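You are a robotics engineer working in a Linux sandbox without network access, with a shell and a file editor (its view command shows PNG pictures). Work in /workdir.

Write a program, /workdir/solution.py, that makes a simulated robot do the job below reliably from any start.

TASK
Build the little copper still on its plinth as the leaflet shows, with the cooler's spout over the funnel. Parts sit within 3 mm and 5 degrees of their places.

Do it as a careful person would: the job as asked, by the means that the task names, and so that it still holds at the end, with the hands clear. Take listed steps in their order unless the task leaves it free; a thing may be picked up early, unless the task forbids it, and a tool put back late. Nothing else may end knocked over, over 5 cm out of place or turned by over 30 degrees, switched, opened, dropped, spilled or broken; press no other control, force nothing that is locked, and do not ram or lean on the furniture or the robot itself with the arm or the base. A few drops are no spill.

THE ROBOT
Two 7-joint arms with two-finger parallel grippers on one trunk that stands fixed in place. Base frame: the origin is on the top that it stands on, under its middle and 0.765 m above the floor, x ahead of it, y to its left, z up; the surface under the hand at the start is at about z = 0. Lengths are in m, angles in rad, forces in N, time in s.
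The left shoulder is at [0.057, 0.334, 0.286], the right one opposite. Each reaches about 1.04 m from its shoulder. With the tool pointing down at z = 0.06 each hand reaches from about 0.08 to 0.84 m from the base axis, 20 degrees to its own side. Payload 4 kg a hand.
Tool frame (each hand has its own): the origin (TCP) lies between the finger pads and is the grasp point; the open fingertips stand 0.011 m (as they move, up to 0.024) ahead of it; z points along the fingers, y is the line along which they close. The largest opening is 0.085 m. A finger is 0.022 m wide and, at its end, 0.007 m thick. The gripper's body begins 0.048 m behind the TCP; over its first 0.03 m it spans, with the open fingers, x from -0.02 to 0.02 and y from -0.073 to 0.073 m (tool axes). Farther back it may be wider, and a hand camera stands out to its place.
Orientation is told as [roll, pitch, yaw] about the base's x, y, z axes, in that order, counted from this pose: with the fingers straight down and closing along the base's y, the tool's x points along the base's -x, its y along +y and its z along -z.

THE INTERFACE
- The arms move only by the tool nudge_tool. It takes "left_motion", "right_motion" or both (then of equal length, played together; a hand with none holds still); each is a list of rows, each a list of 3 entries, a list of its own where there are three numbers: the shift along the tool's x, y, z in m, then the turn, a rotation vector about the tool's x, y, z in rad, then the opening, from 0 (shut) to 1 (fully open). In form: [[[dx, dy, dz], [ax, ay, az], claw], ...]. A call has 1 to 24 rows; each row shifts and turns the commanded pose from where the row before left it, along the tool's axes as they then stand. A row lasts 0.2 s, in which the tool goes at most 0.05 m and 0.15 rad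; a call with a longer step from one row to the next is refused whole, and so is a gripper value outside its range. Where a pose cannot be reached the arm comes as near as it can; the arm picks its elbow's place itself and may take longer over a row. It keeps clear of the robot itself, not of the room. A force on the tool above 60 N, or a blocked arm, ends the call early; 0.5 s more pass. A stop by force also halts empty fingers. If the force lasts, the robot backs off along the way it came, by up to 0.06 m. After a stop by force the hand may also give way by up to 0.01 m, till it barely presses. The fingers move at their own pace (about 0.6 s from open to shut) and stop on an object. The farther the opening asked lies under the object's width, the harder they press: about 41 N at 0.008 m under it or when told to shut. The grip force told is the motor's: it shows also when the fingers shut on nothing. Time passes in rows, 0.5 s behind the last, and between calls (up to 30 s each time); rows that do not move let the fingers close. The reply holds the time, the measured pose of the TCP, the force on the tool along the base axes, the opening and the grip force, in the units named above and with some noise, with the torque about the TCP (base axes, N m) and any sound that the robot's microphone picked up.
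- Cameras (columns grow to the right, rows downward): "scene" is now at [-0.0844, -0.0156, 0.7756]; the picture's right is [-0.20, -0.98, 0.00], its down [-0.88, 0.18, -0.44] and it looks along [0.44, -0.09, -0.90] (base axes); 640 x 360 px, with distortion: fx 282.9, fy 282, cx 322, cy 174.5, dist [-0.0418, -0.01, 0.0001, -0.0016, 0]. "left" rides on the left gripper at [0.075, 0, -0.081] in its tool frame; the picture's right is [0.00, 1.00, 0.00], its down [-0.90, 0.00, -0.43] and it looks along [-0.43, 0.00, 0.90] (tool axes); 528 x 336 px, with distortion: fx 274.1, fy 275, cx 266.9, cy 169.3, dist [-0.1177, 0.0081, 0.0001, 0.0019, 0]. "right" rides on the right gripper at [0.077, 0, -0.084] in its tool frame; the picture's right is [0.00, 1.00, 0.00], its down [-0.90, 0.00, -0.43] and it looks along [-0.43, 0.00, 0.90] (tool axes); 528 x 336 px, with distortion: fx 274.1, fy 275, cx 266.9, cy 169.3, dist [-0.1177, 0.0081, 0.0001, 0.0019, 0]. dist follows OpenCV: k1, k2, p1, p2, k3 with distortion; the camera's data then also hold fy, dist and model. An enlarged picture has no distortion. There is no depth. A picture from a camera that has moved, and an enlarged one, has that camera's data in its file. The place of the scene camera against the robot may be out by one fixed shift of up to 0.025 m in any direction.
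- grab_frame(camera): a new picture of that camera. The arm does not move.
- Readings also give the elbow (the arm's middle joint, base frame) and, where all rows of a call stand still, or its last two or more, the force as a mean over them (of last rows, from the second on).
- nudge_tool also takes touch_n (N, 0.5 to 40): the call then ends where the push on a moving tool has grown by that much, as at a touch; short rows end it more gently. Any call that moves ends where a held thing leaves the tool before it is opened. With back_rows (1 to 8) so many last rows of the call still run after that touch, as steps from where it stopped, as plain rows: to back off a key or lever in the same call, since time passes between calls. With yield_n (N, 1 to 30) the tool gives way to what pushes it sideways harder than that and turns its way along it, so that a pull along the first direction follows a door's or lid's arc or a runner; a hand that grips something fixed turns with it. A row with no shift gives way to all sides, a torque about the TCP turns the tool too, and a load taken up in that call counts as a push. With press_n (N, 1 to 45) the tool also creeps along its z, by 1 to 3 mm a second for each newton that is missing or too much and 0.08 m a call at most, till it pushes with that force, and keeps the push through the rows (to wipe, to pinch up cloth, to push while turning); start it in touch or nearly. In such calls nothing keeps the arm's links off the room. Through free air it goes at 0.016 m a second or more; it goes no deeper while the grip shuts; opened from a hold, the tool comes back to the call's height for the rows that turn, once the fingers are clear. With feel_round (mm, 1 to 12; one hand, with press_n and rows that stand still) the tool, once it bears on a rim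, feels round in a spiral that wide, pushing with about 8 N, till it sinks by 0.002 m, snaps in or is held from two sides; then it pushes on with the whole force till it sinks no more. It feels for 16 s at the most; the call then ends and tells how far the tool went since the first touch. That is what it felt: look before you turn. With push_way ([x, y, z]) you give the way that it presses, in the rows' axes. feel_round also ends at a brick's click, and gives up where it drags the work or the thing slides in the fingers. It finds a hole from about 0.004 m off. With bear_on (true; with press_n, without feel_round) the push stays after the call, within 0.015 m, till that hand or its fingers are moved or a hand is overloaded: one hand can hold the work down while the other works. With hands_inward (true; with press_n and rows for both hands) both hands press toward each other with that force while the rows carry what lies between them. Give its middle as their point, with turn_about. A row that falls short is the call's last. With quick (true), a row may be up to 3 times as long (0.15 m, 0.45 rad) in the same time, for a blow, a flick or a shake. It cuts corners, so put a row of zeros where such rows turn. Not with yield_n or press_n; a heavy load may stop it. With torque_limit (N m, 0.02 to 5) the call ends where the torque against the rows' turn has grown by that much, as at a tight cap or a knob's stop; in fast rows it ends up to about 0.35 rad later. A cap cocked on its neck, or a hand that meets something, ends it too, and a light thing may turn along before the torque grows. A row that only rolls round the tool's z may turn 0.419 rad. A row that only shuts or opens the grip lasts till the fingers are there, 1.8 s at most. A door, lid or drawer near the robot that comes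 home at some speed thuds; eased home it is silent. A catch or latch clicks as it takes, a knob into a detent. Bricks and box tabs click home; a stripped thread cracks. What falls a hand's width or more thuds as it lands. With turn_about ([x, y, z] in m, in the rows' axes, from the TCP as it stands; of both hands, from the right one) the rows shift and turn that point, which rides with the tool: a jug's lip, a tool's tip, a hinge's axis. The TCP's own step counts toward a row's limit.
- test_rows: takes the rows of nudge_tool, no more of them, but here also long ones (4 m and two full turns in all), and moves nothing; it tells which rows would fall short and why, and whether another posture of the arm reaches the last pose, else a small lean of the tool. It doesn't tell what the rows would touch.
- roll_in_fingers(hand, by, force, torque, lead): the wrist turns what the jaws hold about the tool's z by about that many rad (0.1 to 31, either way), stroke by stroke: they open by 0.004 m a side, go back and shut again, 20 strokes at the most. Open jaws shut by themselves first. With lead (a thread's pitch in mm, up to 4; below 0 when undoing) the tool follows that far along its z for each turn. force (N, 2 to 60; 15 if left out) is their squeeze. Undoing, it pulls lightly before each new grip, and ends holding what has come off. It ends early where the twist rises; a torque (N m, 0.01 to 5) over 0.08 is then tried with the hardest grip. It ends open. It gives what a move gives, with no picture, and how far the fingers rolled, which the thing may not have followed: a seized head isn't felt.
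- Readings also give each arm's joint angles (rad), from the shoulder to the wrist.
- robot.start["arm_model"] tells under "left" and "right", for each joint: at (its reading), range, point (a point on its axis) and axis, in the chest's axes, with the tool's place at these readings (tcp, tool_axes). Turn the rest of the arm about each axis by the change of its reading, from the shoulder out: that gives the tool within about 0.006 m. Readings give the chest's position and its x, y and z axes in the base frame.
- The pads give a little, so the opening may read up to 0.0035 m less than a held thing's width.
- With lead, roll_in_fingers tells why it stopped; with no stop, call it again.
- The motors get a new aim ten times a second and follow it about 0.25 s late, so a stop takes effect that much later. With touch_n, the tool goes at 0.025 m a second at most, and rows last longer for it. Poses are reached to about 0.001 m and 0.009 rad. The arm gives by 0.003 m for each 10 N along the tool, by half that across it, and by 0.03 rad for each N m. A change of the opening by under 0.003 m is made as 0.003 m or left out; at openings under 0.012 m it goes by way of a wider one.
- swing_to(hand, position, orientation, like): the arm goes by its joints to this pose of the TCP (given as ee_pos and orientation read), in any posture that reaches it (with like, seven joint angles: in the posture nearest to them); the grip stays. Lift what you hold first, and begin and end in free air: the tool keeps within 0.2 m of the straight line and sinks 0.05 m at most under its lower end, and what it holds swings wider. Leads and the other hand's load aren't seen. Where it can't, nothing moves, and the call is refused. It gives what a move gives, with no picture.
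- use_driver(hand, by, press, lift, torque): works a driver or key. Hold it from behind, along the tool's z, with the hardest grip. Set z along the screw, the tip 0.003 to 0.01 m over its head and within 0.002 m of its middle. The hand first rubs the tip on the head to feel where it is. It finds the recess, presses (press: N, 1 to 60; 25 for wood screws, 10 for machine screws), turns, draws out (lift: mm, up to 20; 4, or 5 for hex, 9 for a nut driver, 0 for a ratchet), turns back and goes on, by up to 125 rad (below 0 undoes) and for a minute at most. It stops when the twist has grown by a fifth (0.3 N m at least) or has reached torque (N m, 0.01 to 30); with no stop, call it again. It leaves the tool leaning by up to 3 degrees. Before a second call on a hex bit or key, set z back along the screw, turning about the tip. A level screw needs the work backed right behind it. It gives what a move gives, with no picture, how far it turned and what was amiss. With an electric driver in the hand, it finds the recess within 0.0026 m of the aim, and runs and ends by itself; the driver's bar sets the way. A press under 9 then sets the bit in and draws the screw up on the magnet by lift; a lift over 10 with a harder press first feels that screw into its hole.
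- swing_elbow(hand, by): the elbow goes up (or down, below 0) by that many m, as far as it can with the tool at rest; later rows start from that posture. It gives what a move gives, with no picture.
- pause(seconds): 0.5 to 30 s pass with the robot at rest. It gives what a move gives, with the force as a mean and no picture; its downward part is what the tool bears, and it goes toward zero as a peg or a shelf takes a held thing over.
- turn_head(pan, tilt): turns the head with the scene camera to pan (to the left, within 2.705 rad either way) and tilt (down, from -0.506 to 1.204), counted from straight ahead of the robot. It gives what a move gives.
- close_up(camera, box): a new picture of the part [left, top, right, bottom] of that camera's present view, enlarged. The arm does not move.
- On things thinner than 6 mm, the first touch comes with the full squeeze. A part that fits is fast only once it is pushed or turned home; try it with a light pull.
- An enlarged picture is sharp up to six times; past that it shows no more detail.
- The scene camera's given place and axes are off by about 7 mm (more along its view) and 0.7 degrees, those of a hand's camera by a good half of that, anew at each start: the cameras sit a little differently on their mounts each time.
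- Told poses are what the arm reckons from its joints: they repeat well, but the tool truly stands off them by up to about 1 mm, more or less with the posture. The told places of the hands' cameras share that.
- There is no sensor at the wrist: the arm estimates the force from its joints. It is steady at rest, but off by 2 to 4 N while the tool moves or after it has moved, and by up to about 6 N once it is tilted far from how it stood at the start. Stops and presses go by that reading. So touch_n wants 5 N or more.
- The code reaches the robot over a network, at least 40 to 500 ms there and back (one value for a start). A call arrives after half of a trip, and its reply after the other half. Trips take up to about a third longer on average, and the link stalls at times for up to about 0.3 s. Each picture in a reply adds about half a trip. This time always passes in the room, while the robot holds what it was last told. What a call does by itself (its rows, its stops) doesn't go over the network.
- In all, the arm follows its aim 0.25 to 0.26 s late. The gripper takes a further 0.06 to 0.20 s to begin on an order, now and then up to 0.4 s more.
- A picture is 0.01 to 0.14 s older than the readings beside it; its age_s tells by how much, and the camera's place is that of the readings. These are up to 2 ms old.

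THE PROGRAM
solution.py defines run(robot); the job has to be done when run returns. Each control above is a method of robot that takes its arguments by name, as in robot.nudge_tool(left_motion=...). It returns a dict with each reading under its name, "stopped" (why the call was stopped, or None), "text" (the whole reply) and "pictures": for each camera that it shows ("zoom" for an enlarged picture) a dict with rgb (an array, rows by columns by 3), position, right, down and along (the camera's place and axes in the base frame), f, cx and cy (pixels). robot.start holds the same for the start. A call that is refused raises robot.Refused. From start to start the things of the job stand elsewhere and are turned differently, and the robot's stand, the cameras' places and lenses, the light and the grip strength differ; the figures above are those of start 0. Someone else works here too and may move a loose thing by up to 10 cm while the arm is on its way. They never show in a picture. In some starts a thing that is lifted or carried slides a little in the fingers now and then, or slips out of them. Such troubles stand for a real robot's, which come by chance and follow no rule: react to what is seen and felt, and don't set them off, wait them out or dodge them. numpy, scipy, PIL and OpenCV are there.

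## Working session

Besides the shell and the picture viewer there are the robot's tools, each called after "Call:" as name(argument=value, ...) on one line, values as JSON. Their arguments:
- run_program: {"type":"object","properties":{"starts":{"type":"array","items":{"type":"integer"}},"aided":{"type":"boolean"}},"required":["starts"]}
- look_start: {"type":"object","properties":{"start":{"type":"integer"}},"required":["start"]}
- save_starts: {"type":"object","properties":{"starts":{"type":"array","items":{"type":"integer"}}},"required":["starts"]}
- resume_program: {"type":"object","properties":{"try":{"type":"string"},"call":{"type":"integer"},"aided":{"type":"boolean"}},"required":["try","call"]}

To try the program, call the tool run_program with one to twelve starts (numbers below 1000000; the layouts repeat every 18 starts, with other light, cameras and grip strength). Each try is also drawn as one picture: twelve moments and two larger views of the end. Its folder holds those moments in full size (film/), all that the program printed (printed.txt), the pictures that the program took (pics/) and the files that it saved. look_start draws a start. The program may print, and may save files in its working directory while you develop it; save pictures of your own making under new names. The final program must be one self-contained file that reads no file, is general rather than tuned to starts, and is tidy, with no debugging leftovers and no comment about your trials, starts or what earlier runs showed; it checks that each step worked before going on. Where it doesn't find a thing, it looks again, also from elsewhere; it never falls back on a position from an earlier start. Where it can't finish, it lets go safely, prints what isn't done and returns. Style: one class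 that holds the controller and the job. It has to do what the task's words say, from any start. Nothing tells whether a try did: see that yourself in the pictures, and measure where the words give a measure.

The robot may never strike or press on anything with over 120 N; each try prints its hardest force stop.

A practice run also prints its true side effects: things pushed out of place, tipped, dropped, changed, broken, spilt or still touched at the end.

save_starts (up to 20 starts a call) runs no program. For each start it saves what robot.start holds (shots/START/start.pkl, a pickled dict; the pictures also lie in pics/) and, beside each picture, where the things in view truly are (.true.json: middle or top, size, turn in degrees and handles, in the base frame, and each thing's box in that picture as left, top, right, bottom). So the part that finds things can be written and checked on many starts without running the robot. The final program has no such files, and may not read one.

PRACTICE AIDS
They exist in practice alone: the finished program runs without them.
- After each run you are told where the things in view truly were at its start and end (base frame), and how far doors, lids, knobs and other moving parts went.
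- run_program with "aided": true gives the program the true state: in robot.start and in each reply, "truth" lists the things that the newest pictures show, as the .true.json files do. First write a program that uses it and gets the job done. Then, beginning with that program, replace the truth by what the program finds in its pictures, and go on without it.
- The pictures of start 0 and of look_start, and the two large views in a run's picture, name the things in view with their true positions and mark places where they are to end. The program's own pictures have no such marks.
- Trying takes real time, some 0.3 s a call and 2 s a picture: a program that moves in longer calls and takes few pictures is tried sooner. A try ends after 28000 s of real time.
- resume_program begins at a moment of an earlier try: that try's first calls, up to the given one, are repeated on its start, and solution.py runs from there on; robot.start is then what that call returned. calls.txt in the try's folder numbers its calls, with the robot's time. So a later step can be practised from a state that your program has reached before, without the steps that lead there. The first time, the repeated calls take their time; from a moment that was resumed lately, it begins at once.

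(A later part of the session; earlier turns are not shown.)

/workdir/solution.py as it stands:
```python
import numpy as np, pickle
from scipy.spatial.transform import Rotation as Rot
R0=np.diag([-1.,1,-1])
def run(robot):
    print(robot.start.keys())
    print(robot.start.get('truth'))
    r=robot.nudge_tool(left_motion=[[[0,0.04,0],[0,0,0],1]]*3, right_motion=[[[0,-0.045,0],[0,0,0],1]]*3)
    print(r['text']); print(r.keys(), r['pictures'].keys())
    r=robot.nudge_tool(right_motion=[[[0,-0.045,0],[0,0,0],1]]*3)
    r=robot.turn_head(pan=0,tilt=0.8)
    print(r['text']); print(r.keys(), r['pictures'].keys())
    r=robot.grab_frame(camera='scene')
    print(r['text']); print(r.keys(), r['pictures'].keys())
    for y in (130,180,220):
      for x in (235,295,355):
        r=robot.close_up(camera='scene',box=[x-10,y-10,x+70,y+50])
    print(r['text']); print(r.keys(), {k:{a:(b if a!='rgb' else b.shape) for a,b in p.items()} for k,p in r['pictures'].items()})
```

Call:
run_program(starts=[0], aided=true)

```text
start 0: the program ran to its end; ended at 12 s after 13 calls; force stops 0; side effects: none; picture: runs/003_start0/film.png
truly, at the start (base frame, m): copper still plinth middle [0.284, 0.018, 0.015], turned -90.0 degrees; spirit lamp middle [0.205, 0.21, 0.019], turned -91.0 degrees; wick holder middle [0.178, 0.275, 0.023], turned -150.0 degrees; still stove middle [0.197, 0.354, 0.035], turned -48.0 degrees; still boiler middle [0.428, 0.383, 0.046], turned -51.0 degrees; still seal ring middle [0.298, 0.357, 0.013], turned -91.0 degrees; still column middle [0.296, 0.223, 0.031], turned 93.0 degrees; lavender basket middle [0.369, 0.21, 0.034], turned 48.0 degrees; still head middle [0.353, -0.252, 0.038], turned -97.0 degrees; lavender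 water flask middle [0.167, -0.247, 0.033], turned 78.0 degrees; tiny enamel funnel middle [0.306, -0.161, 0.015], turned 137.0 degrees; cooler pedestal middle [0.194, -0.347, 0.048], turned -91.0 degrees; little cooler tub middle [0.314, -0.354, 0.042], turned -76.0 degrees; cooling coil middle [0.254, -0.258, 0.045], turned 172.0 degrees; swan neck pipe middle [0.414, -0.279, 0.051], turned -91.0 degrees; still thermometer middle [0.46, 0.282, 0.012], turned -93.0 degrees
truly, at the end (base frame, m): copper still plinth middle [0.284, 0.018, 0.015], turned -90.0 degrees; spirit lamp middle [0.205, 0.21, 0.019], turned -91.0 degrees; wick holder middle [0.178, 0.275, 0.023], turned -150.0 degrees; still stove middle [0.197, 0.354, 0.035], turned -48.0 degrees; still boiler middle [0.428, 0.383, 0.046], turned -51.0 degrees; still seal ring middle [0.298, 0.357, 0.013], turned -91.0 degrees; still column middle [0.296, 0.223, 0.031], turned 93.0 degrees; lavender basket middle [0.369, 0.21, 0.034], turned 48.0 degrees; still head middle [0.353, -0.252, 0.038], turned -97.0 degrees; lavender water flask middle [0.167, -0.247, 0.033], turned 78.0 degrees; tiny enamel funnel middle [0.306, -0.161, 0.015], turned 137.0 degrees; cooler pedestal middle [0.194, -0.347, 0.048], turned -91.0 degrees; little cooler tub middle [0.314, -0.354, 0.042], turned -76.0 degrees; cooling coil middle [0.254, -0.258, 0.045], turned 172.0 degrees; swan neck pipe middle [0.414, -0.279, 0.051], turned -91.0 degrees; still thermometer middle [0.46, 0.282, 0.012], turned -93.0 degrees
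1, 0.262, -0.609, 1.735, 0.159, 1.192, 2.85]
right_elbow: [0.156, -0.3732, 0.693]
left joints allow a turn about the tool's z of: [0.698, -6.283]
right joints allow a turn about the tool's z of: [6.109, -1.222]
chest position: [-0.0001, -0.0, 0.2858]
chest axes: [[1.0, 0.0, 0.0], [0.0, 1.0, 0.0], [0.0, 0.0, 1.0]]
head pan, tilt: [-0.202, 1.11]
dict_keys(['stopped', 'text', 'time', 'left_ee_pos', 'left_orientation', 'left_ft_force', 'left_torque', 'left_width', 'left_grip_force', 'left_joint angles', 'left_elbow', 'right_ee_pos', 'right_orientation', 'right_ft_force', 'right_torque', 'right_width', 'right_grip_force', 'right_joint angles', 'right_elbow', "left joints allow a turn about the tool's z of", "right joints allow a turn about the tool's z of", 'chest position', 'chest axes', 'head pan, tilt', 'truth', 'pictures']) dict_keys([])
time: 5.6
left_ee_pos: [0.4662, 0.3997, 0.312]
left_orientation: [0.0, -0.002, 0.0]
left_ft_force: [-0.9, -3.2, 0.7]
left_torque: [0.37, 0.05, -0.07]
left_width: 0.0853
left_grip_force: 0.0
left_joint angles: [-0.949, 0.513, -1.236, 1.52, 0.485, 1.452, 2.838]
left_elbow: [0.1691, 0.499, 0.655]
right_ee_pos: [0.4358, -0.4165, 0.269]
right_orientation: [0.0, -0.002, -0.002]
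right_ft_force: [1.0, 1.2, -1.9]
right_torque: [-0.29, 0.01, 0.05]
right_width: 0.0853
right_grip_force: 0.1
right_joint angles: [-0.916, 0.356, -0.927, 1.709, 0.3, 1.229, 3.058]
right_elbow: [0.1401, -0.4469, 0.682]
chest position: [-0.0001, -0.0, 0.2858]
chest axes: [[1.0, 0.0, 0.0], [0.0, 1.0, 0.0], [0.0, 0.0, 1.0]]
head pan, tilt: [0.0, 0.798]
dict_keys(['stopped', 'text', 'time', 'left_ee_pos', 'left_orientation', 'left_ft_force', 'left_torque', 'left_width', 'left_grip_force', 'left_joint angles', 'left_elbow', 'right_ee_pos', 'right_orientation', 'right_ft_force', 'right_torque', 'right_width', 'right_grip_force', 'right_joint angles', 'right_elbow', 'chest position', 'chest axes', 'head pan, tilt', 'truth', 'pictures']) dict_keys([])
taken
dict_keys(['stopped', 'text', 'taken', 'truth', 'pictures']) dict_keys(['scene'])
5.84 times; it has an f, cx and cy of its own
dict_keys(['stopped', 'text', '5.84 times; it has an f, cx and cy of its own', 'truth', 'pictures']) {'zoom': {'position': array([-0.0561,  0.    ,  0.8041]), 'right': array([ 2.e-04, -1.e+00,  0.e+00]), 'down': array([-7.161e-01, -1.000e-04, -6.980e-01]), 'along': array([ 6.980e-01,  1.000e-04, -7.161e-01]), 'f': 1653.4, 'cx': -52.7, 'cy': -208.4, 'age_s': 0.027, 'rgb': (358, 640, 3)}}
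```

```bash
cd /workdir; ls -R runs/003_start0; head -c 3000 runs/003_start0/printed.txt; cat runs/003_start0/calls.txt
```

```text
runs/003_start0:
calls.txt
film
film.png
pics
printed.txt
solution.py

runs/003_start0/film:
00_0s.png
01_0s.png
02_6s.png
03_6s.png
04_6s.png
05_6s.png
06_6s.png
07_12s.png
08_12s.png
09_12s.png
10_12s.png
11_12s.png

runs/003_start0/pics:
000_left.json
000_left.png
000_right.json
000_right.png
000_scene.json
000_scene.png
005_scene.json
005_scene.png
006_zoom.json
006_zoom.png
007_zoom.json
007_zoom.png
008_zoom.json
008_zoom.png
009_zoom.json
009_zoom.png
010_zoom.json
010_zoom.png
011_zoom.json
011_zoom.png
012_zoom.json
012_zoom.png
013_zoom.json
013_zoom.png
014_zoom.json
014_zoom.png
dict_keys(['stopped', 'text', 'time', 'left_ee_pos', 'left_orientation', 'left_ft_force', 'left_torque', 'left_width', 'left_grip_force', 'left_joint angles', 'left_elbow', 'right_ee_pos', 'right_orientation', 'right_ft_force', 'right_torque', 'right_width', 'right_grip_force', 'right_joint angles', 'right_elbow', 'chest position', 'chest axes', 'head pan, tilt', 'truth', 'pictures', 'arm_model'])
[{'name': 'copper still plinth', 'centre': [0.284, 0.018, 0.015], 'size': [0.26, 0.14, 0.029], 'yaw': -90.0, 'tilt': 0, 'foot_top_z': [0.0, 0.029]}, {'name': 'spirit lamp', 'centre': [0.205, 0.21, 0.019], 'size': [0.04, 0.04, 0.022], 'yaw': -91.0, 'tilt': 0, 'foot_top_z': [0.008, 0.03]}, {'name': 'wick holder', 'centre': [0.178, 0.275, 0.023], 'size': [0.024, 0.024, 0.029], 'yaw': -150.0, 'tilt': 0, 'foot_top_z': [0.008, 0.037]}, {'name': 'still stove', 'centre': [0.197, 0.354, 0.035], 'size': [0.058, 0.058, 0.053], 'yaw': -48.0, 'tilt': 0, 'foot_top_z': [0.008, 0.061]}, {'name': 'still boiler', 'centre': [0.428, 0.383, 0.046], 'size': [0.09, 0.09, 0.075], 'yaw':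 -51.0, 'tilt': 0, 'foot_top_z': [0.008, 0.083]}, {'name': 'still seal ring', 'centre': [0.298, 0.357, 0.013], 'size': [0.056, 0.056, 0.009], 'yaw': -91.0, 'tilt': 0, 'foot_top_z': [0.008, 0.017]}, {'name': 'still column', 'centre': [0.296, 0.223, 0.031], 'size': [0.054, 0.054, 0.046], 'yaw': 93.0, 'tilt': 0, 'foot_top_z': [0.008, 0.054]}, {'name': 'lavender basket', 'centre': [0.369, 0.21, 0.034], 'size': [0.045, 0.045, 0.051], 'yaw': 48.0, 'tilt': 0, 'foot_top_z': [0.008, 0.059]}, {'name': 'still head', 'centre': [0.353, -0.252, 0.038], 'size': [0.058, 0.058, 0.059], 'yaw': -97.0, 'tilt': 0, 'foot_top_z': [0.008, 0.067]}, {'name': 'lavender water flask', 'centre': [0.167, -0.247, 0.033], 'size': [0.036, 0.036, 0.05], 'yaw': 78.0, 'tilt': 0, 'foot_top_z': [0.008, 0.058]}, {'name': 'tiny enamel funnel', 'centre': [0.306, -0.161, 0.015], 'size': [0.032, 0.032, 0.029], 'yaw': 137.0, 'tilt': 0, 'foot_top_z': [0.0, 0.029]}, {'name': 'cooler pedestal', 'centre': [0.194, -0.347, 0.048], 'size': [0.052, 0.052, 0.08], 'yaw': -91.0, 'tilt': 0, 'foot_top_z': [0.008, 0.088]}, {'name': 'little cooler tub', 'centre': [0.314, -0.354, 0.042], 'size': [0.058, 0.09, 0.067], 'yaw': -76.0, 'tilt': 0, 'foot_top_z': [0.008, 0.075]}, {'name': 'cooling coil', 'centre': [0.254, -0.258, 0.045], 'size': [0.05, 0.05, 0.074], 'yaw': 172.0, 'tilt': 0, 'foot_top_z': [0.008, 0.082]}, {'name': 'swan neck pipe', 'centre': [0.414, -0.279, 0.051], 'size': [0.157, 0.017, 0.086], 'yaw': -91.0, 'tilt': 0, 'foot_top_z': [0.008, 0.094]}, {'name': 'still thermometer', 'centre': [0.46, 0.282, 0.012], 'size': [0.026, 0.026, 0.023], 'yaw': -93.0, 'tilt': 0, 'foot_top_z': [0.0, 0.023]}]
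time: 1.5
left_ee_pos: [0.466, 0.4007, 0.3122]
left_orientation: [-0.003, -0.002, 0.0]
left_ft_force: [-0.8, -3.1, 0.8]
left_torque: [0.36, 0.06, -0.07]
left_width: 0.0853
left_grip_force: 0.1
left_joint angles: [-0.953, 0.513, -1.237, 1.52, 0.485, 1.452, 21 1.5 s nudge_tool
2 4.0 s nudge_tool
3 5.6 s turn_head
4 6.0 s grab_frame
5 6.7 s close_up
6 7.3 s close_up
7 7.9 s close_up
8 8.5 s close_up
9 9.1 s close_up
10 9.7 s close_up
11 10.3 s close_up
12 10.9 s close_up
13 11.5 s close_up
```

View /workdir/runs/003_start0/film.png

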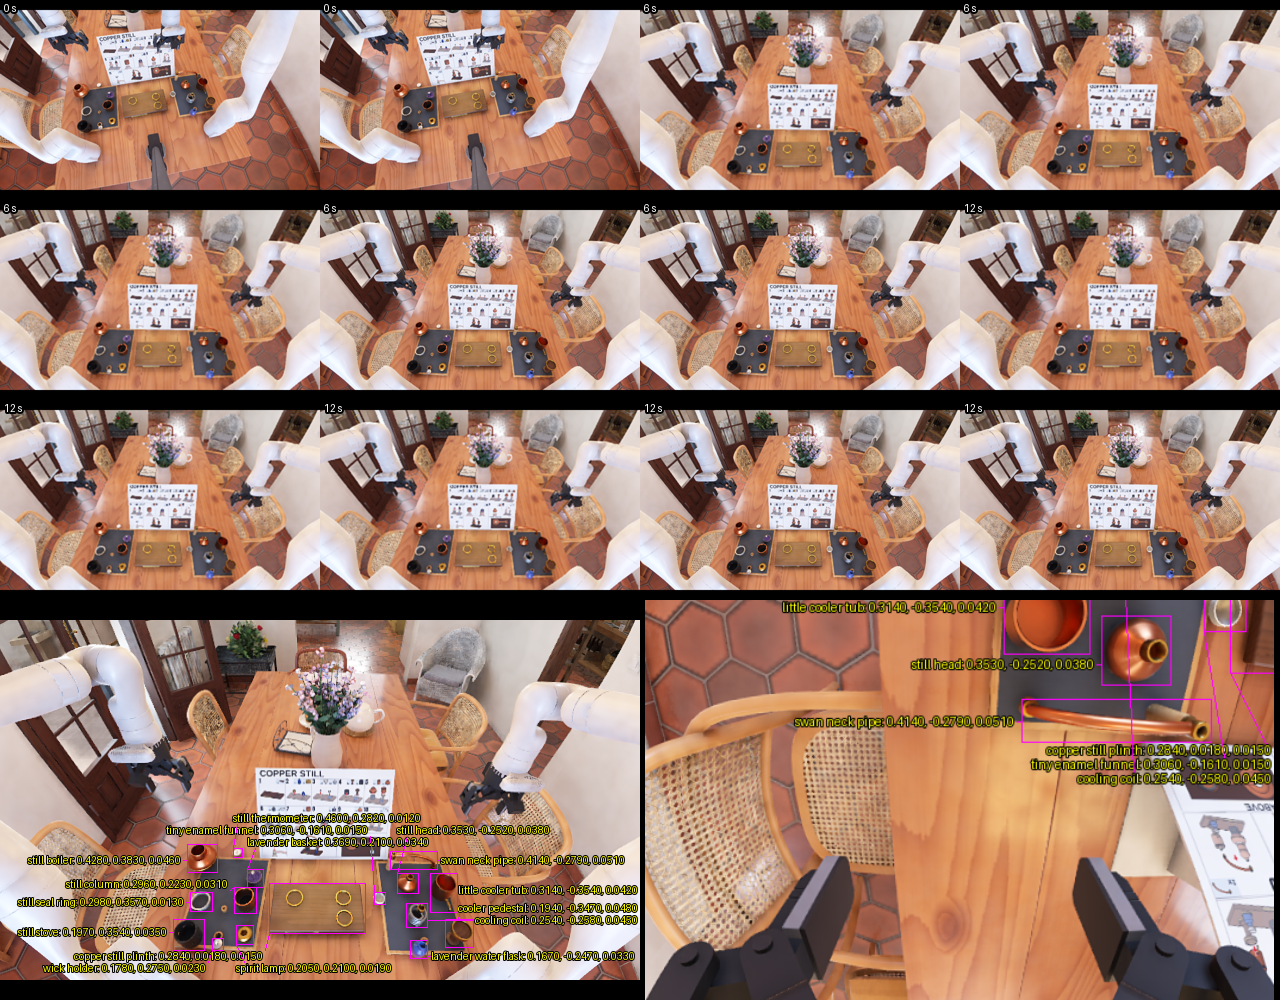

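```bash
cd /workdir; python3 -c "
import cv2, numpy as np
ims=[cv2.imread(f'runs/003_start0/pics/{i:03d}_zoom.png') for i in range(6,15)]
print([i.shape for i in ims])
ims=[cv2.resize(i,(640,358)) for i in ims]
cv2.imwrite('/tmp/z.png',np.vstack([np.hstack(ims[0:3]),np.hstack(ims[3:6]),np.hstack(ims[6:9])]))
"
```

```text
[(358, 640, 3), (358, 640, 3), (358, 640, 3), (358, 640, 3), (358, 640, 3), (358, 640, 3), (358, 640, 3), (358, 640, 3), (358, 640, 3)]
```

View /tmp/z.png

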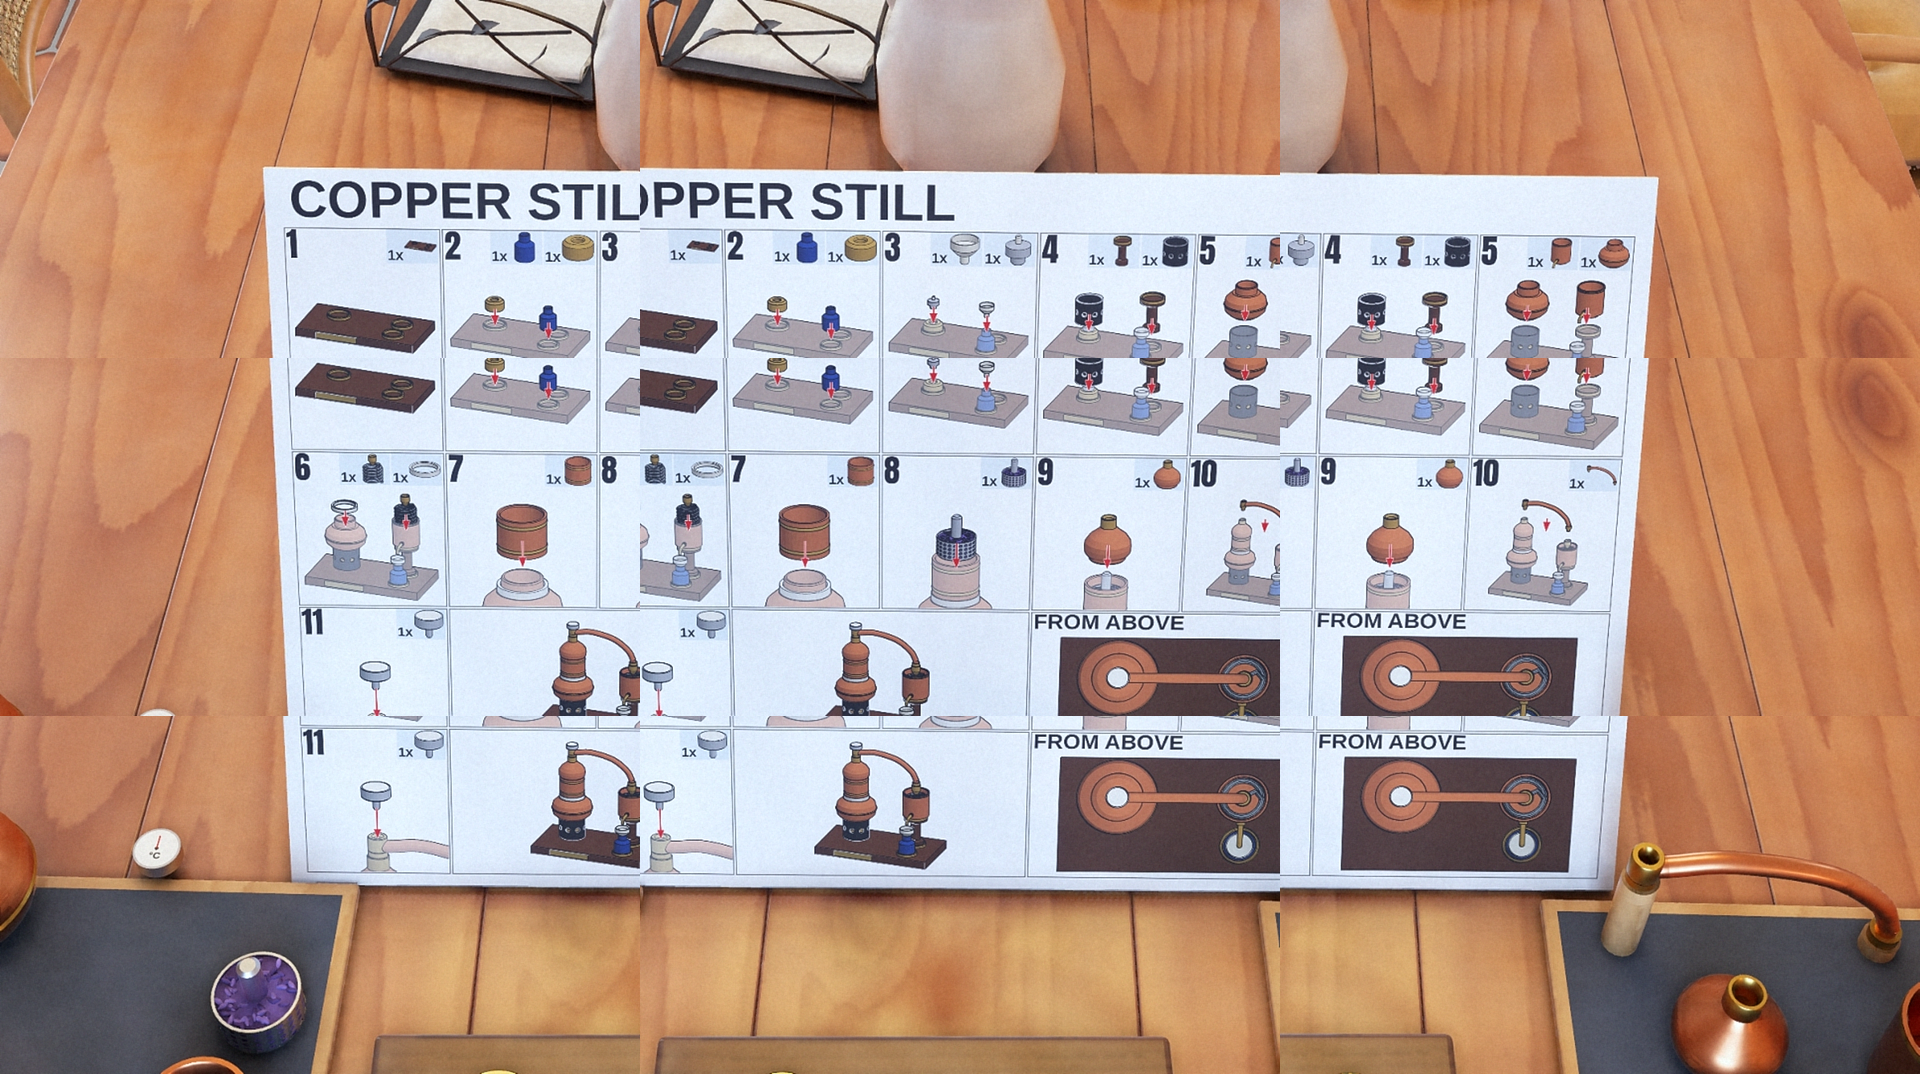

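```bash
cd /workdir; cat > dev/base.py <<'EOF'
import numpy as np, pickle, time
from scipy.spatial.transform import Rotation as Rot
R0=np.diag([-1.,1,-1])
np.set_printoptions(precision=4,suppress=True,linewidth=160)
def ori2R(o): return Rot.from_euler('xyz',o).as_matrix()@R0
def R2ori(R): return Rot.from_matrix(R@R0).as_euler('xyz')
def unit(v): v=np.asarray(v,float); return v/np.linalg.norm(v)
class Dev:
    def __init__(s,robot):
        s.r=robot; s.st=dict(robot.start); s.grip={h:min(1,s.st[h+'_width']/0.085) for h in('left','right')}
        s.truth={t['name']:t for t in robot.start.get('truth',[])}
        s.log=[]
        s.mount={}
        for h in('left','right'):
            pic=robot.start['pictures'].get(h) or robot.grab_frame(camera=h)['pictures'][h]
            p,R=s.pose(h)
            s.mount[h]=(R.T@(pic['position']-p),R.T@np.array([pic['right'],pic['down'],pic['along']]).T)
    def upd(s,r):
        s.st.update({k:v for k,v in r.items() if k!='pictures'})
        for t in r.get('truth',[]) or []: s.truth[t['name']]=t
        return r
    def pose(s,h): return np.array(s.st[h+'_ee_pos']),ori2R(s.st[h+'_orientation'])
    def rows(s,h,wps,step=0.04,turn=0.14):
        p,R=s.pose(h); rows=[]
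        for q,Q in wps:
            q=np.array(q,float); Q=R if Q is None else Q
            rv=Rot.from_matrix(R.T@Q).as_rotvec()
            n=int(max(1,np.ceil(np.linalg.norm(q-p)/step),np.ceil(np.linalg.norm(rv)/turn)))
            d=(q-p)/n; dR=Rot.from_rotvec(rv/n).as_matrix()
            for i in range(n):
                rows.append([list(map(float,R.T@d)),list(map(float,rv/n)),s.grip[h]]); R=R@dR
            p=q
        return rows
    def go(s,h,wps,step=0.04,turn=0.14,settle=1,**kw):
        rows=s.rows(h,wps,step,turn)+[[[0,0,0],[0,0,0],s.grip[h]]]*settle
        for i in range(0,len(rows),24):
            r=s.upd(s.r.nudge_tool(**{h+'_motion':rows[i:i+24]},**kw))
            if r['stopped']: print('STOP',r['stopped']); break
        p,R=s.pose(h); q,Q=wps[-1]
        e=np.linalg.norm(p-q)
        if e>0.003: print('short',h,p,q)
        return r
    def swing(s,h,p,R,**kw):
        return s.upd(s.r.swing_to(hand=h,position=list(map(float,p)),orientation=list(map(float,R2ori(R))),**kw))
    def setgrip(s,h,w):
        s.grip[h]=float(np.clip(w/0.085,0,1))
        return s.upd(s.r.nudge_tool(**{h+'_motion':[[[0,0,0],[0,0,0],s.grip[h]]]}))
    def campose(s,h):
        p,R=s.pose(h); m,M=s.mount[h]; return p+R@m,R@M
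    def tool_for_cam(s,h,C,T,down):
        m,M=s.mount[h]; z=unit(np.array(T)-C); x=unit(np.cross(down,z)); y=np.cross(z,x)
        R=np.array([x,y,z]).T@M.T
        return np.array(C)-R@m,R
    def zoom(s,h,T,rad,tag=''):
        if h=='scene':
            pic=s.scenepic; C=pic['position']; Rc=np.array([pic['right'],pic['down'],pic['along']]).T; W,H=640,360
        else:
            C,Rc=s.campose(h); pic=s.r.start['pictures'].get(h,dict(f=274,cx=264,cy=168)); W,H=528,336
        v=Rc.T@(np.array(T)-C); u=pic['f']*v[:2]/v[2]+[pic['cx'],pic['cy']]; hh=pic['f']*rad/v[2]; hw=hh*W/H
        box=[max(0,u[0]-hw),max(0,u[1]-hh),min(W,u[0]+hw),min(H,u[1]+hh)]
        r=s.r.close_up(camera=h,box=[int(round(b)) for b in box]); s.upd({'truth':r.get('truth')})
        z=r['pictures']['zoom']; z['tag']=tag; z['cam']=h; z['truth']=r.get('truth'); z['st']={k:v for k,v in s.st.items() if k.startswith(('left','right'))}
        s.log.append(z); return z
    def grab(s,h,tag=''):
        r=s.r.grab_frame(camera=h); s.upd({'truth':r.get('truth')})
        z=r['pictures'][h]; z['tag']=tag; z['cam']=h; z['truth']=r.get('truth'); z['st']={k:v for k,v in s.st.items() if k.startswith(('left','right'))}
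        if h=='scene': s.scenepic=z
        s.log.append(z); return z
    def save(s): pickle.dump(s.log,open('log.pkl','wb'))
EOF
cat > dev/e1.py <<'EOF'
def run(robot):
    d=Dev(robot); t0=time.time()
    print(d.mount)
    for h,names in (('left',['spirit lamp','wick holder','still stove','still boiler','still seal ring','still column','lavender basket','still thermometer']),
                    ('right',['still head','lavender water flask','tiny enamel funnel','cooler pedestal','little cooler tub','cooling coil','swan neck pipe'])):
        for n in names:
            t=d.truth[n]; c=np.array(t['centre'])
            d.go(h,[([c[0],c[1],0.135],R0)])
            print(n,d.pose(h)[0],d.st['time'],time.time()-t0)
            d.zoom(h,c,min(0.06,max(t['size'])*0.62+0.004),n)
        if h=='left':
            d.go(h,[([0.28,0.08,0.135],R0)]); d.zoom(h,[0.28,0.07,0.025],0.04,'ring')
            d.go(h,[([0.28,-0.04,0.135],R0)]); d.zoom(h,[0.26,-0.07,0.025],0.06,'rings')
            d.go(h,[([0.3,0.3,0.25],R0)])
    d.save()
EOF
cat dev/base.py dev/e1.py > solution.py
```

```text
(no output)
```

Call:
run_program(starts=[14], aided=true)

```text
start 14: the program ran to its end; ended at 44 s after 35 calls; force stops 0; side effects: none; picture: runs/004_start14/film.png
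truly, at the start (base frame, m): copper still plinth middle [0.281, 0.01, 0.015], turned -90.0 degrees; spirit lamp middle [0.231, 0.215, 0.019], turned -87.0 degrees; wick holder middle [0.262, 0.286, 0.023], turned -111.0 degrees; still stove middle [0.198, 0.369, 0.035], turned 120.0 degrees; still boiler middle [0.453, 0.351, 0.046], turned -155.0 degrees; still seal ring middle [0.297, 0.37, 0.013], turned 14.0 degrees; still column middle [0.338, 0.2, 0.031], turned 48.0 degrees; lavender basket middle [0.419, 0.236, 0.034], turned -87.0 degrees; still head middle [0.339, -0.258, 0.038], turned -2.0 degrees; lavender water flask middle [0.163, -0.174, 0.033], turned -37.0 degrees; tiny enamel funnel middle [0.189, -0.269, 0.023], turned -91.0 degrees; cooler pedestal middle [0.182, -0.424, 0.022], turned 0.0 degrees; little cooler tub middle [0.314, -0.353, 0.042], turned -76.0 degrees; cooling coil middle [0.258, -0.219, 0.045], turned 9.0 degrees; swan neck pipe middle [0.414, -0.279, 0.051], turned -91.0 degrees; still thermometer middle [0.332, 0.297, 0.02], turned -77.0 degrees
truly, at the end (base frame, m): copper still plinth middle [0.281, 0.01, 0.015], turned -90.0 degrees; spirit lamp middle [0.231, 0.215, 0.019], turned -87.0 degrees; wick holder middle [0.262, 0.286, 0.023], turned -111.0 degrees; still stove middle [0.198, 0.369, 0.035], turned 120.0 degrees; still boiler middle [0.453, 0.351, 0.046], turned -155.0 degrees; still seal ring middle [0.297, 0.37, 0.013], turned 14.0 degrees; still column middle [0.338, 0.2, 0.031], turned 48.0 degrees; lavender basket middle [0.419, 0.236, 0.034], turned -87.0 degrees; still head middle [0.339, -0.258, 0.038], turned -2.0 degrees; lavender water flask middle [0.163, -0.174, 0.033], turned -37.0 degrees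; tiny enamel funnel middle [0.189, -0.269, 0.023], turned -91.0 degrees; cooler pedestal middle [0.182, -0.424, 0.022], turned 0.0 degrees; little cooler tub middle [0.314, -0.353, 0.042], turned -76.0 degrees; cooling coil middle [0.25, -0.291, 0.045], turned 9.0 degrees; swan neck pipe middle [0.414, -0.279, 0.051], turned -91.0 degrees; still thermometer middle [0.332, 0.297, 0.02], turned -77.0 degrees
{'left': (array([ 0.0774,  0.0006, -0.0838]), array([[ 0.0007, -0.9031, -0.4293],
       [ 1.    ,  0.0011, -0.0004],
       [ 0.0008, -0.4293,  0.9031]])), 'right': (array([ 0.0783,  0.0004, -0.0835]), array([[ 0.001 , -0.9033, -0.429 ],
       [ 1.    ,  0.0013, -0.0006],
       [ 0.0011, -0.429 ,  0.9033]]))}
spirit lamp [0.2307 0.2155 0.1354] 2.5 1.7809369564056396
wick holder [0.2624 0.2849 0.1343] 4.3 3.4349212646484375
short left [0.2312 0.3286 0.1362] [np.float64(0.198), np.float64(0.369), 0.135]
still stove [0.2312 0.3286 0.1362] 6.5 5.375266075134277
still boiler [0.4523 0.3515 0.1357] 9.2 7.783075571060181
still seal ring [0.2974 0.3702 0.1342] 11.4 9.60066533088684
still column [0.3382 0.2001 0.1363] 14.0 11.753744840621948
lavender basket [0.4192 0.2359 0.134 ] 15.9 13.329589366912842
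still thermometer [0.331  0.2975 0.1355] 17.9 14.975114107131958
still head [ 0.3381 -0.2579  0.1346] 28.4 23.95378875732422
lavender water flask [ 0.1635 -0.1744  0.1358] 30.8 26.354183197021484
short right [ 0.1683 -0.1895  0.1355] [np.float64(0.189), np.float64(-0.269), 0.135]
tiny enamel funnel [ 0.1683 -0.1895  0.1355] 32.7 28.094548225402832
short right [ 0.1692 -0.1909  0.1355] [np.float64(0.182), np.float64(-0.424), 0.135]
cooler pedestal [ 0.1692 -0.1909  0.1355] 34.9 29.93248987197876
little cooler tub [ 0.3135 -0.353   0.1343] 38.6 32.676557302474976
cooling coil [ 0.25   -0.2911  0.1353] 40.6 34.67376661300659
swan neck pipe [ 0.4145 -0.2787  0.1336] 43.0 36.62369251251221
```

```bash
cd /workdir; ls runs runs/*start14; cat runs/*start14/printed.txt
```

```text
runs:
002_start5
003_start0
004_start14

runs/004_start14:
calls.txt
film
film.png
log.pkl
pics
printed.txt
solution.py
{'left': (array([ 0.0774,  0.0006, -0.0838]), array([[ 0.0007, -0.9031, -0.4293],
       [ 1.    ,  0.0011, -0.0004],
       [ 0.0008, -0.4293,  0.9031]])), 'right': (array([ 0.0783,  0.0004, -0.0835]), array([[ 0.001 , -0.9033, -0.429 ],
       [ 1.    ,  0.0013, -0.0006],
       [ 0.0011, -0.429 ,  0.9033]]))}
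spirit lamp [0.2307 0.2155 0.1354] 2.5 1.7809369564056396
wick holder [0.2624 0.2849 0.1343] 4.3 3.4349212646484375
short left [0.2312 0.3286 0.1362] [np.float64(0.198), np.float64(0.369), 0.135]
still stove [0.2312 0.3286 0.1362] 6.5 5.375266075134277
still boiler [0.4523 0.3515 0.1357] 9.2 7.783075571060181
still seal ring [0.2974 0.3702 0.1342] 11.4 9.60066533088684
still column [0.3382 0.2001 0.1363] 14.0 11.753744840621948
lavender basket [0.4192 0.2359 0.134 ] 15.9 13.329589366912842
still thermometer [0.331  0.2975 0.1355] 17.9 14.975114107131958
still head [ 0.3381 -0.2579  0.1346] 28.4 23.95378875732422
lavender water flask [ 0.1635 -0.1744  0.1358] 30.8 26.354183197021484
short right [ 0.1683 -0.1895  0.1355] [np.float64(0.189), np.float64(-0.269), 0.135]
tiny enamel funnel [ 0.1683 -0.1895  0.1355] 32.7 28.094548225402832
short right [ 0.1692 -0.1909  0.1355] [np.float64(0.182), np.float64(-0.424), 0.135]
cooler pedestal [ 0.1692 -0.1909  0.1355] 34.9 29.93248987197876
little cooler tub [ 0.3135 -0.353   0.1343] 38.6 32.676557302474976
cooling coil [ 0.25   -0.2911  0.1353] 40.6 34.67376661300659
swan neck pipe [ 0.4145 -0.2787  0.1336] 43.0 36.62369251251221
```

```bash
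cd /workdir; cat > dev/mont.py <<'EOF'
import sys,pickle,cv2,numpy as np
def mont(ims,cols,out,labels=None,size=None):
    H=max(i.shape[0] for i in ims); W=max(i.shape[1] for i in ims)
    rows=(len(ims)+cols-1)//cols
    M=np.zeros((rows*H,cols*W,3),np.uint8)
    for k,i in enumerate(ims):
        y,x=(k//cols)*H,(k%cols)*W
        M[y:y+i.shape[0],x:x+i.shape[1]]=i
        if labels: cv2.putText(M,str(labels[k]),(x+4,y+16),0,0.5,(0,255,255),1,cv2.LINE_AA)
    if size: M=cv2.resize(M,None,fx=size,fy=size,interpolation=cv2.INTER_AREA)
    cv2.imwrite(out,M)
if __name__=='__main__':
    L=pickle.load(open(sys.argv[1],'rb')); idx=eval(sys.argv[2]); cols=int(sys.argv[3])
    mont([L[i]['rgb'][:,:,::-1] for i in idx],cols,sys.argv[4] if len(sys.argv)>4 else '/tmp/a.png',[f"{i} {L[i]['tag']}" for i in idx])
EOF
python3 dev/mont.py runs/004_start14/log.pkl 'range(9)' 3 /tmp/a.png; python3 dev/mont.py runs/004_start14/log.pkl 'range(9,17)' 3 /tmp/b.png
```

```text
(no output)
```

View /tmp/a.png

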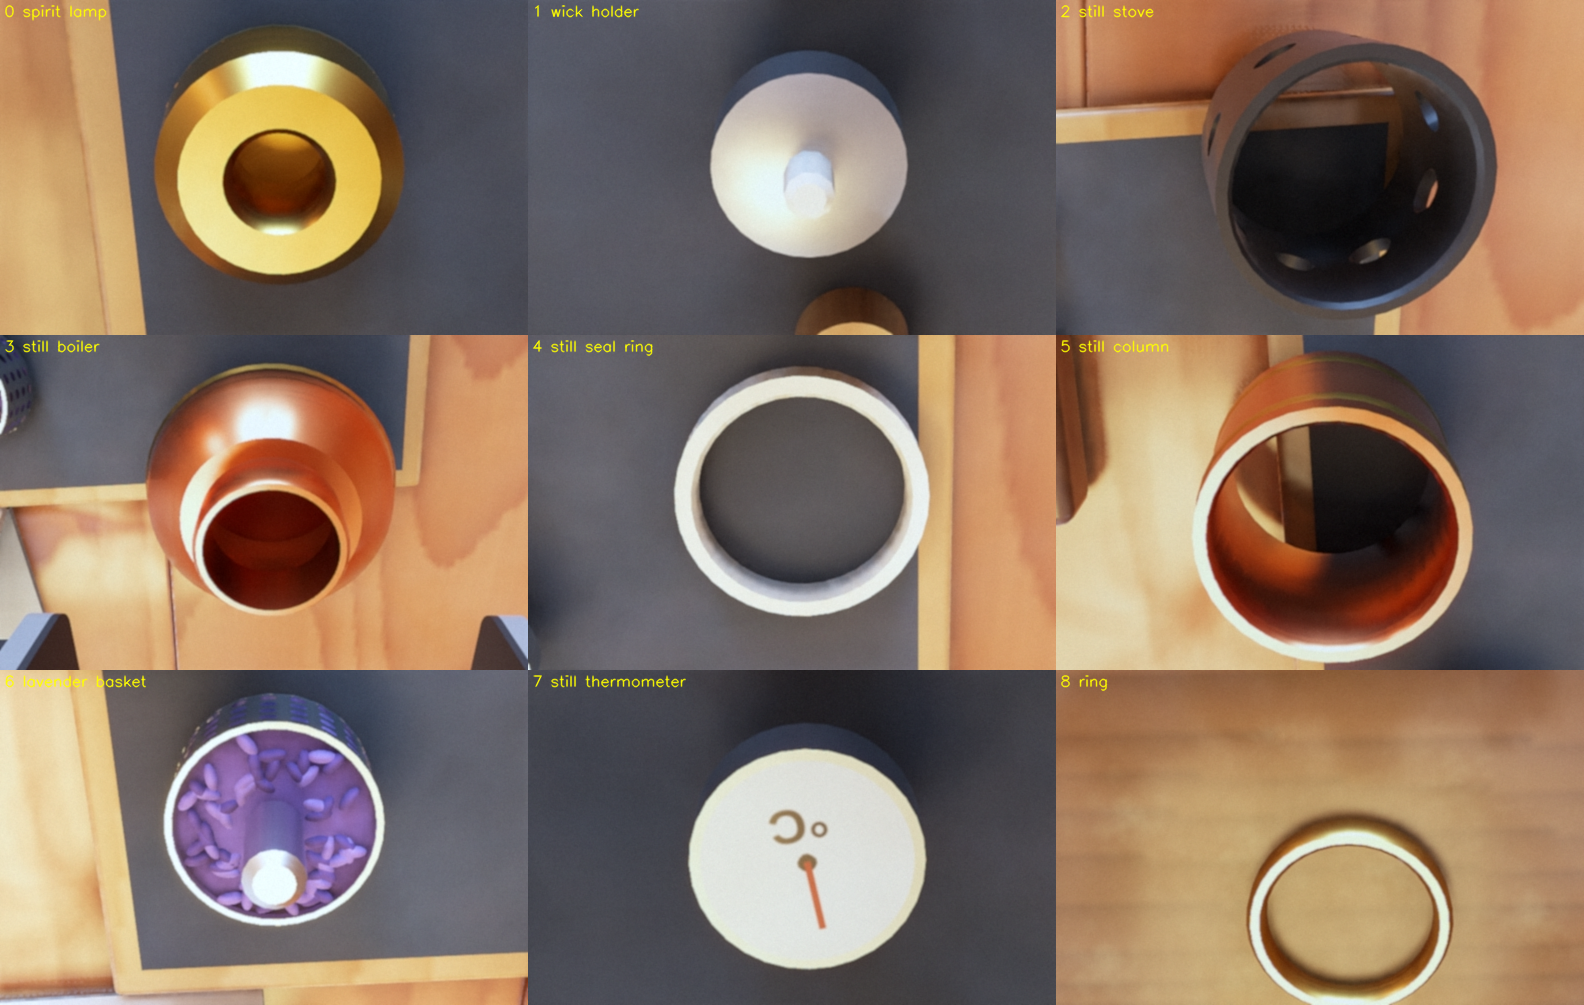

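View /tmp/b.png

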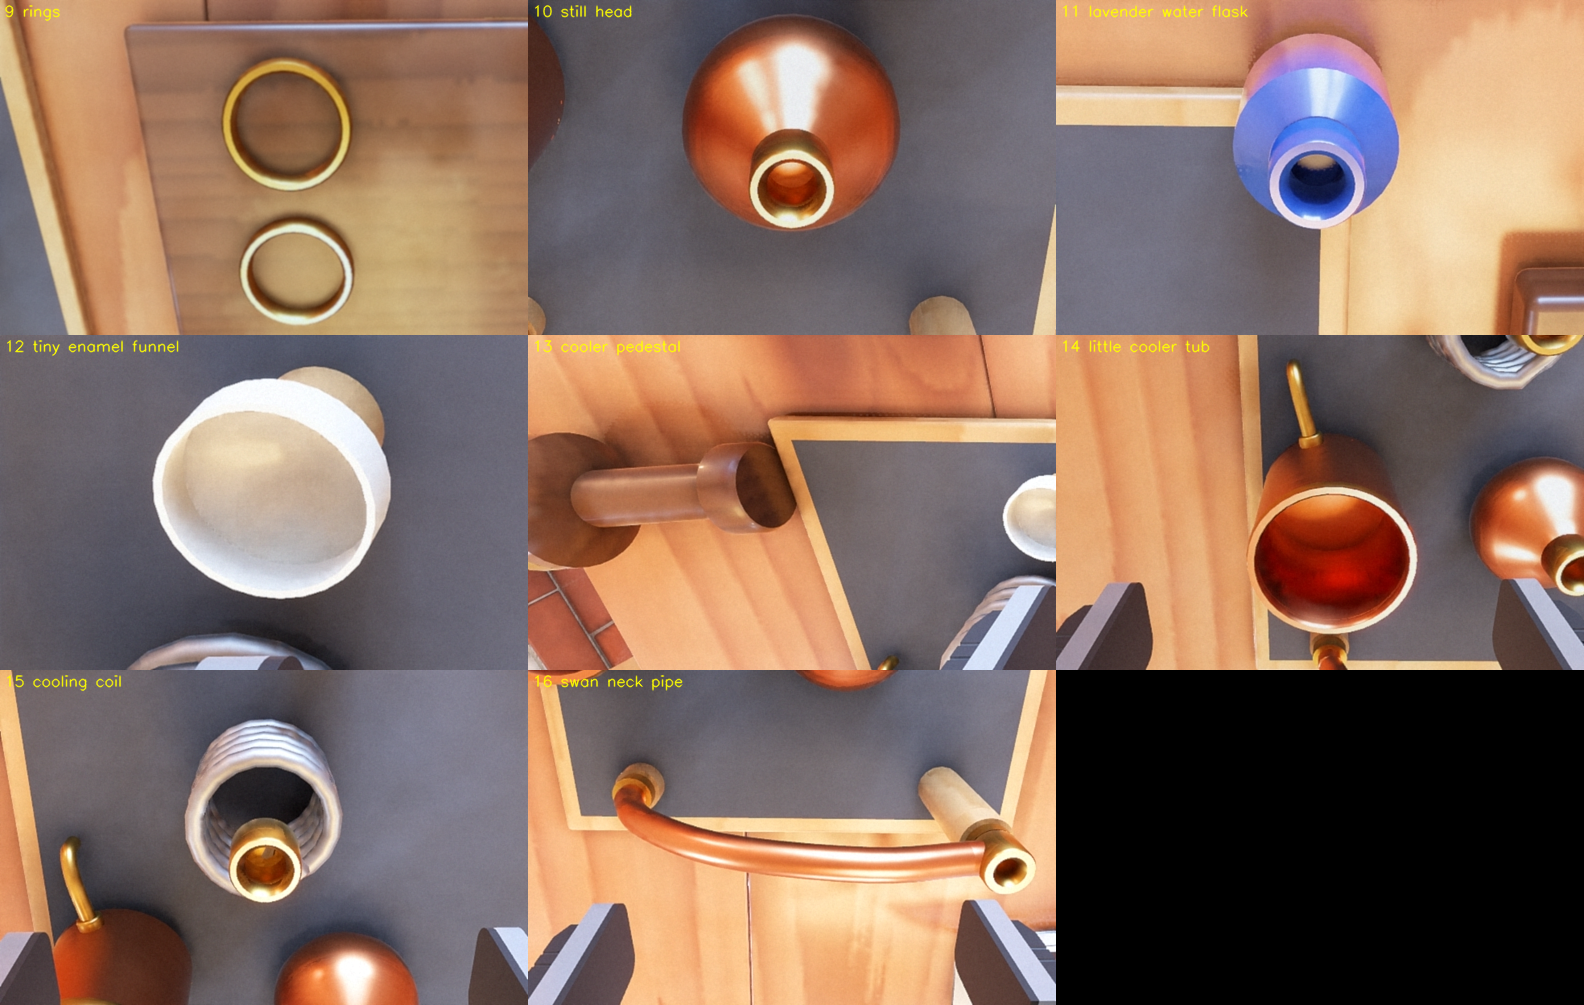

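```bash
cd /workdir; cat > dev/e2.py <<'EOF'
def tip(w): return 0.0105+np.sqrt(0.057**2-(0.0375-(0.085-w)/2)**2)-0.043
def Y(deg): return ori2R([0,0,np.radians(deg)])
def run(robot):
    d=Dev(robot); t0=time.time()
    J={'left':[('spirit lamp',.04,.016),('wick holder',.024,.024),('still thermometer',.026,.024),('still seal ring',.056,.0115),('still stove',.058,.048),('still column',.054,.042),('lavender basket',.01,.048),('still boiler',.043,.074)],
       'right':[('still head',.017,.059),('lavender water flask',.018,.05),('tiny enamel funnel',.032,.031),('cooler pedestal',.052,.08),('little cooler tub',.052,.062),('cooling coil',.017,.074),('swan neck pipe',.009,.072)]}
    print(robot.test_rows(left_motion=[[[0.27,0.08,0.2],[0,0,0],1],[[0,0,0],[0,0,2.5],1]]))
    print(robot.test_rows(left_motion=[[[0.1,0.0,0.1],[0,0,0],1]]))
    try:
      for h in ('left','right'):
        o='right' if h=='left' else 'left'; sg=1 if h=='left' else -1
        P=np.array([0.32,0.08*sg,0.28])
        d.go(h,[([0.35,0.3*sg,0.25],None)])
        d.go(o,[([0.33,-0.25*sg,0.3],None)])
        C=P+[0,-0.22*sg,-0.04]
        p,R=d.tool_for_cam(o,C,C+[0,sg,0],[0,0,1]); r=d.swing(o,p,R); print(r['text'])
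        yaw=0
        for n,w,zt in J[h]:
            d.grab('scene')
            t=d.truth[n]; c=np.array(t['centre'])
            best=None
            for y in range(-20,200,10):
                R=Y(y*sg); cam=c+R[:,0]*0.1
                sc=min(np.hypot(cam[0]-0.06,cam[1]-0.33*sg)-0.17,0.0)*3+min(0.47-cam[0],0)
                if n=='swan neck pipe': sc-=abs(y-90)
                cl=0.02
                for m,u in d.truth.items():
                    if m==n or m in('copper still plinth','little copper still leaflet','swan neck pipe'): continue
                    for k in(-1,1):
                      for e,zz in((w/2+0.016,zt),(w/2+0.03,zt+0.04)):
                        if u['foot_top_z'][1]>zz-0.003: cl=min(cl,np.linalg.norm((c+R[:,1]*k*e-u['centre'])[:2])-u['size'][0]/2-0.012)
                if n=='little cooler tub': sc-=abs(y-170)*0.01
                sc+=cl-abs(y-yaw)*1e-5
                if best is None or sc>best[0]: best=(sc,y)
            yaw=best[1]; R=Y(yaw*sg)
            if n=='little cooler tub':
                a=np.radians(t['yaw']+90); c[:2]+=0.016*np.array([np.cos(a),np.sin(a)])
            G=np.array([c[0],c[1],zt+tip(w)])
            d.grip[h]=min(1,(w+0.016)/0.085)
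            up=np.array([c[0],c[1],0.2])
            d.go(h,[([0.33,0.28*sg,0.25],Y(90*sg)),(up,R),(G+[0,0,.03],R)]); d.go(h,[(G,R)],step=0.01)
            r=d.setgrip(h,w-0.01); print(n,yaw,best[0],r[h+'_width'],r[h+'_grip_force'],d.pose(h)[0]-G)
            d.zoom(h,c,max(t['size'])*0.62+0.004,n+' held')
            d.go(h,[(up,R),([0.33,0.28*sg,0.25],Y(90*sg)),(P,Y(90*sg))],settle=3)
            cc=P+[0,0,c[2]-G[2]]; rad=max(t['size'])*0.6+0.004
            if n=='swan neck pipe': rad=0.06
            C=cc+[0,-0.2*sg,0]
            d.go(o,[d.tool_for_cam(o,C,C+[0,sg,0],[0,0,1])],settle=3)
            d.zoom(o,cc,rad,n)
            d.go(h,[(P,Y(0))],settle=3)
            d.zoom(o,cc,rad,n)
            C=cc+[0,-0.18*sg,-0.09]
            d.go(o,[d.tool_for_cam(o,C,cc,[0,0,1])],settle=3)
            d.zoom(o,cc,rad,n)
            if n=='spirit lamp':
                d.grab(o,'gripper'); d.zoom('scene',P+[0,0,.08],0.12,'gripper')
            d.go(h,[([0.33,0.28*sg,0.25],Y(90*sg)),(up,R),(G+[0,0,.03],R)]); d.go(h,[(G+[0,0,.0005],R)],step=0.01)
            d.setgrip(h,w+0.016)
            d.go(h,[(up,R)])
        d.go(h,[([0.33,0.28*sg,0.25],Y(90*sg))])
        d.swing(o,[0.35,-0.3*sg,0.28],Y(0))
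    finally:
        d.log=[l for l in d.log if l['tag']]
        d.save()
EOF
cat dev/base.py dev/e2.py > solution.py
```

```text
(no output)
```

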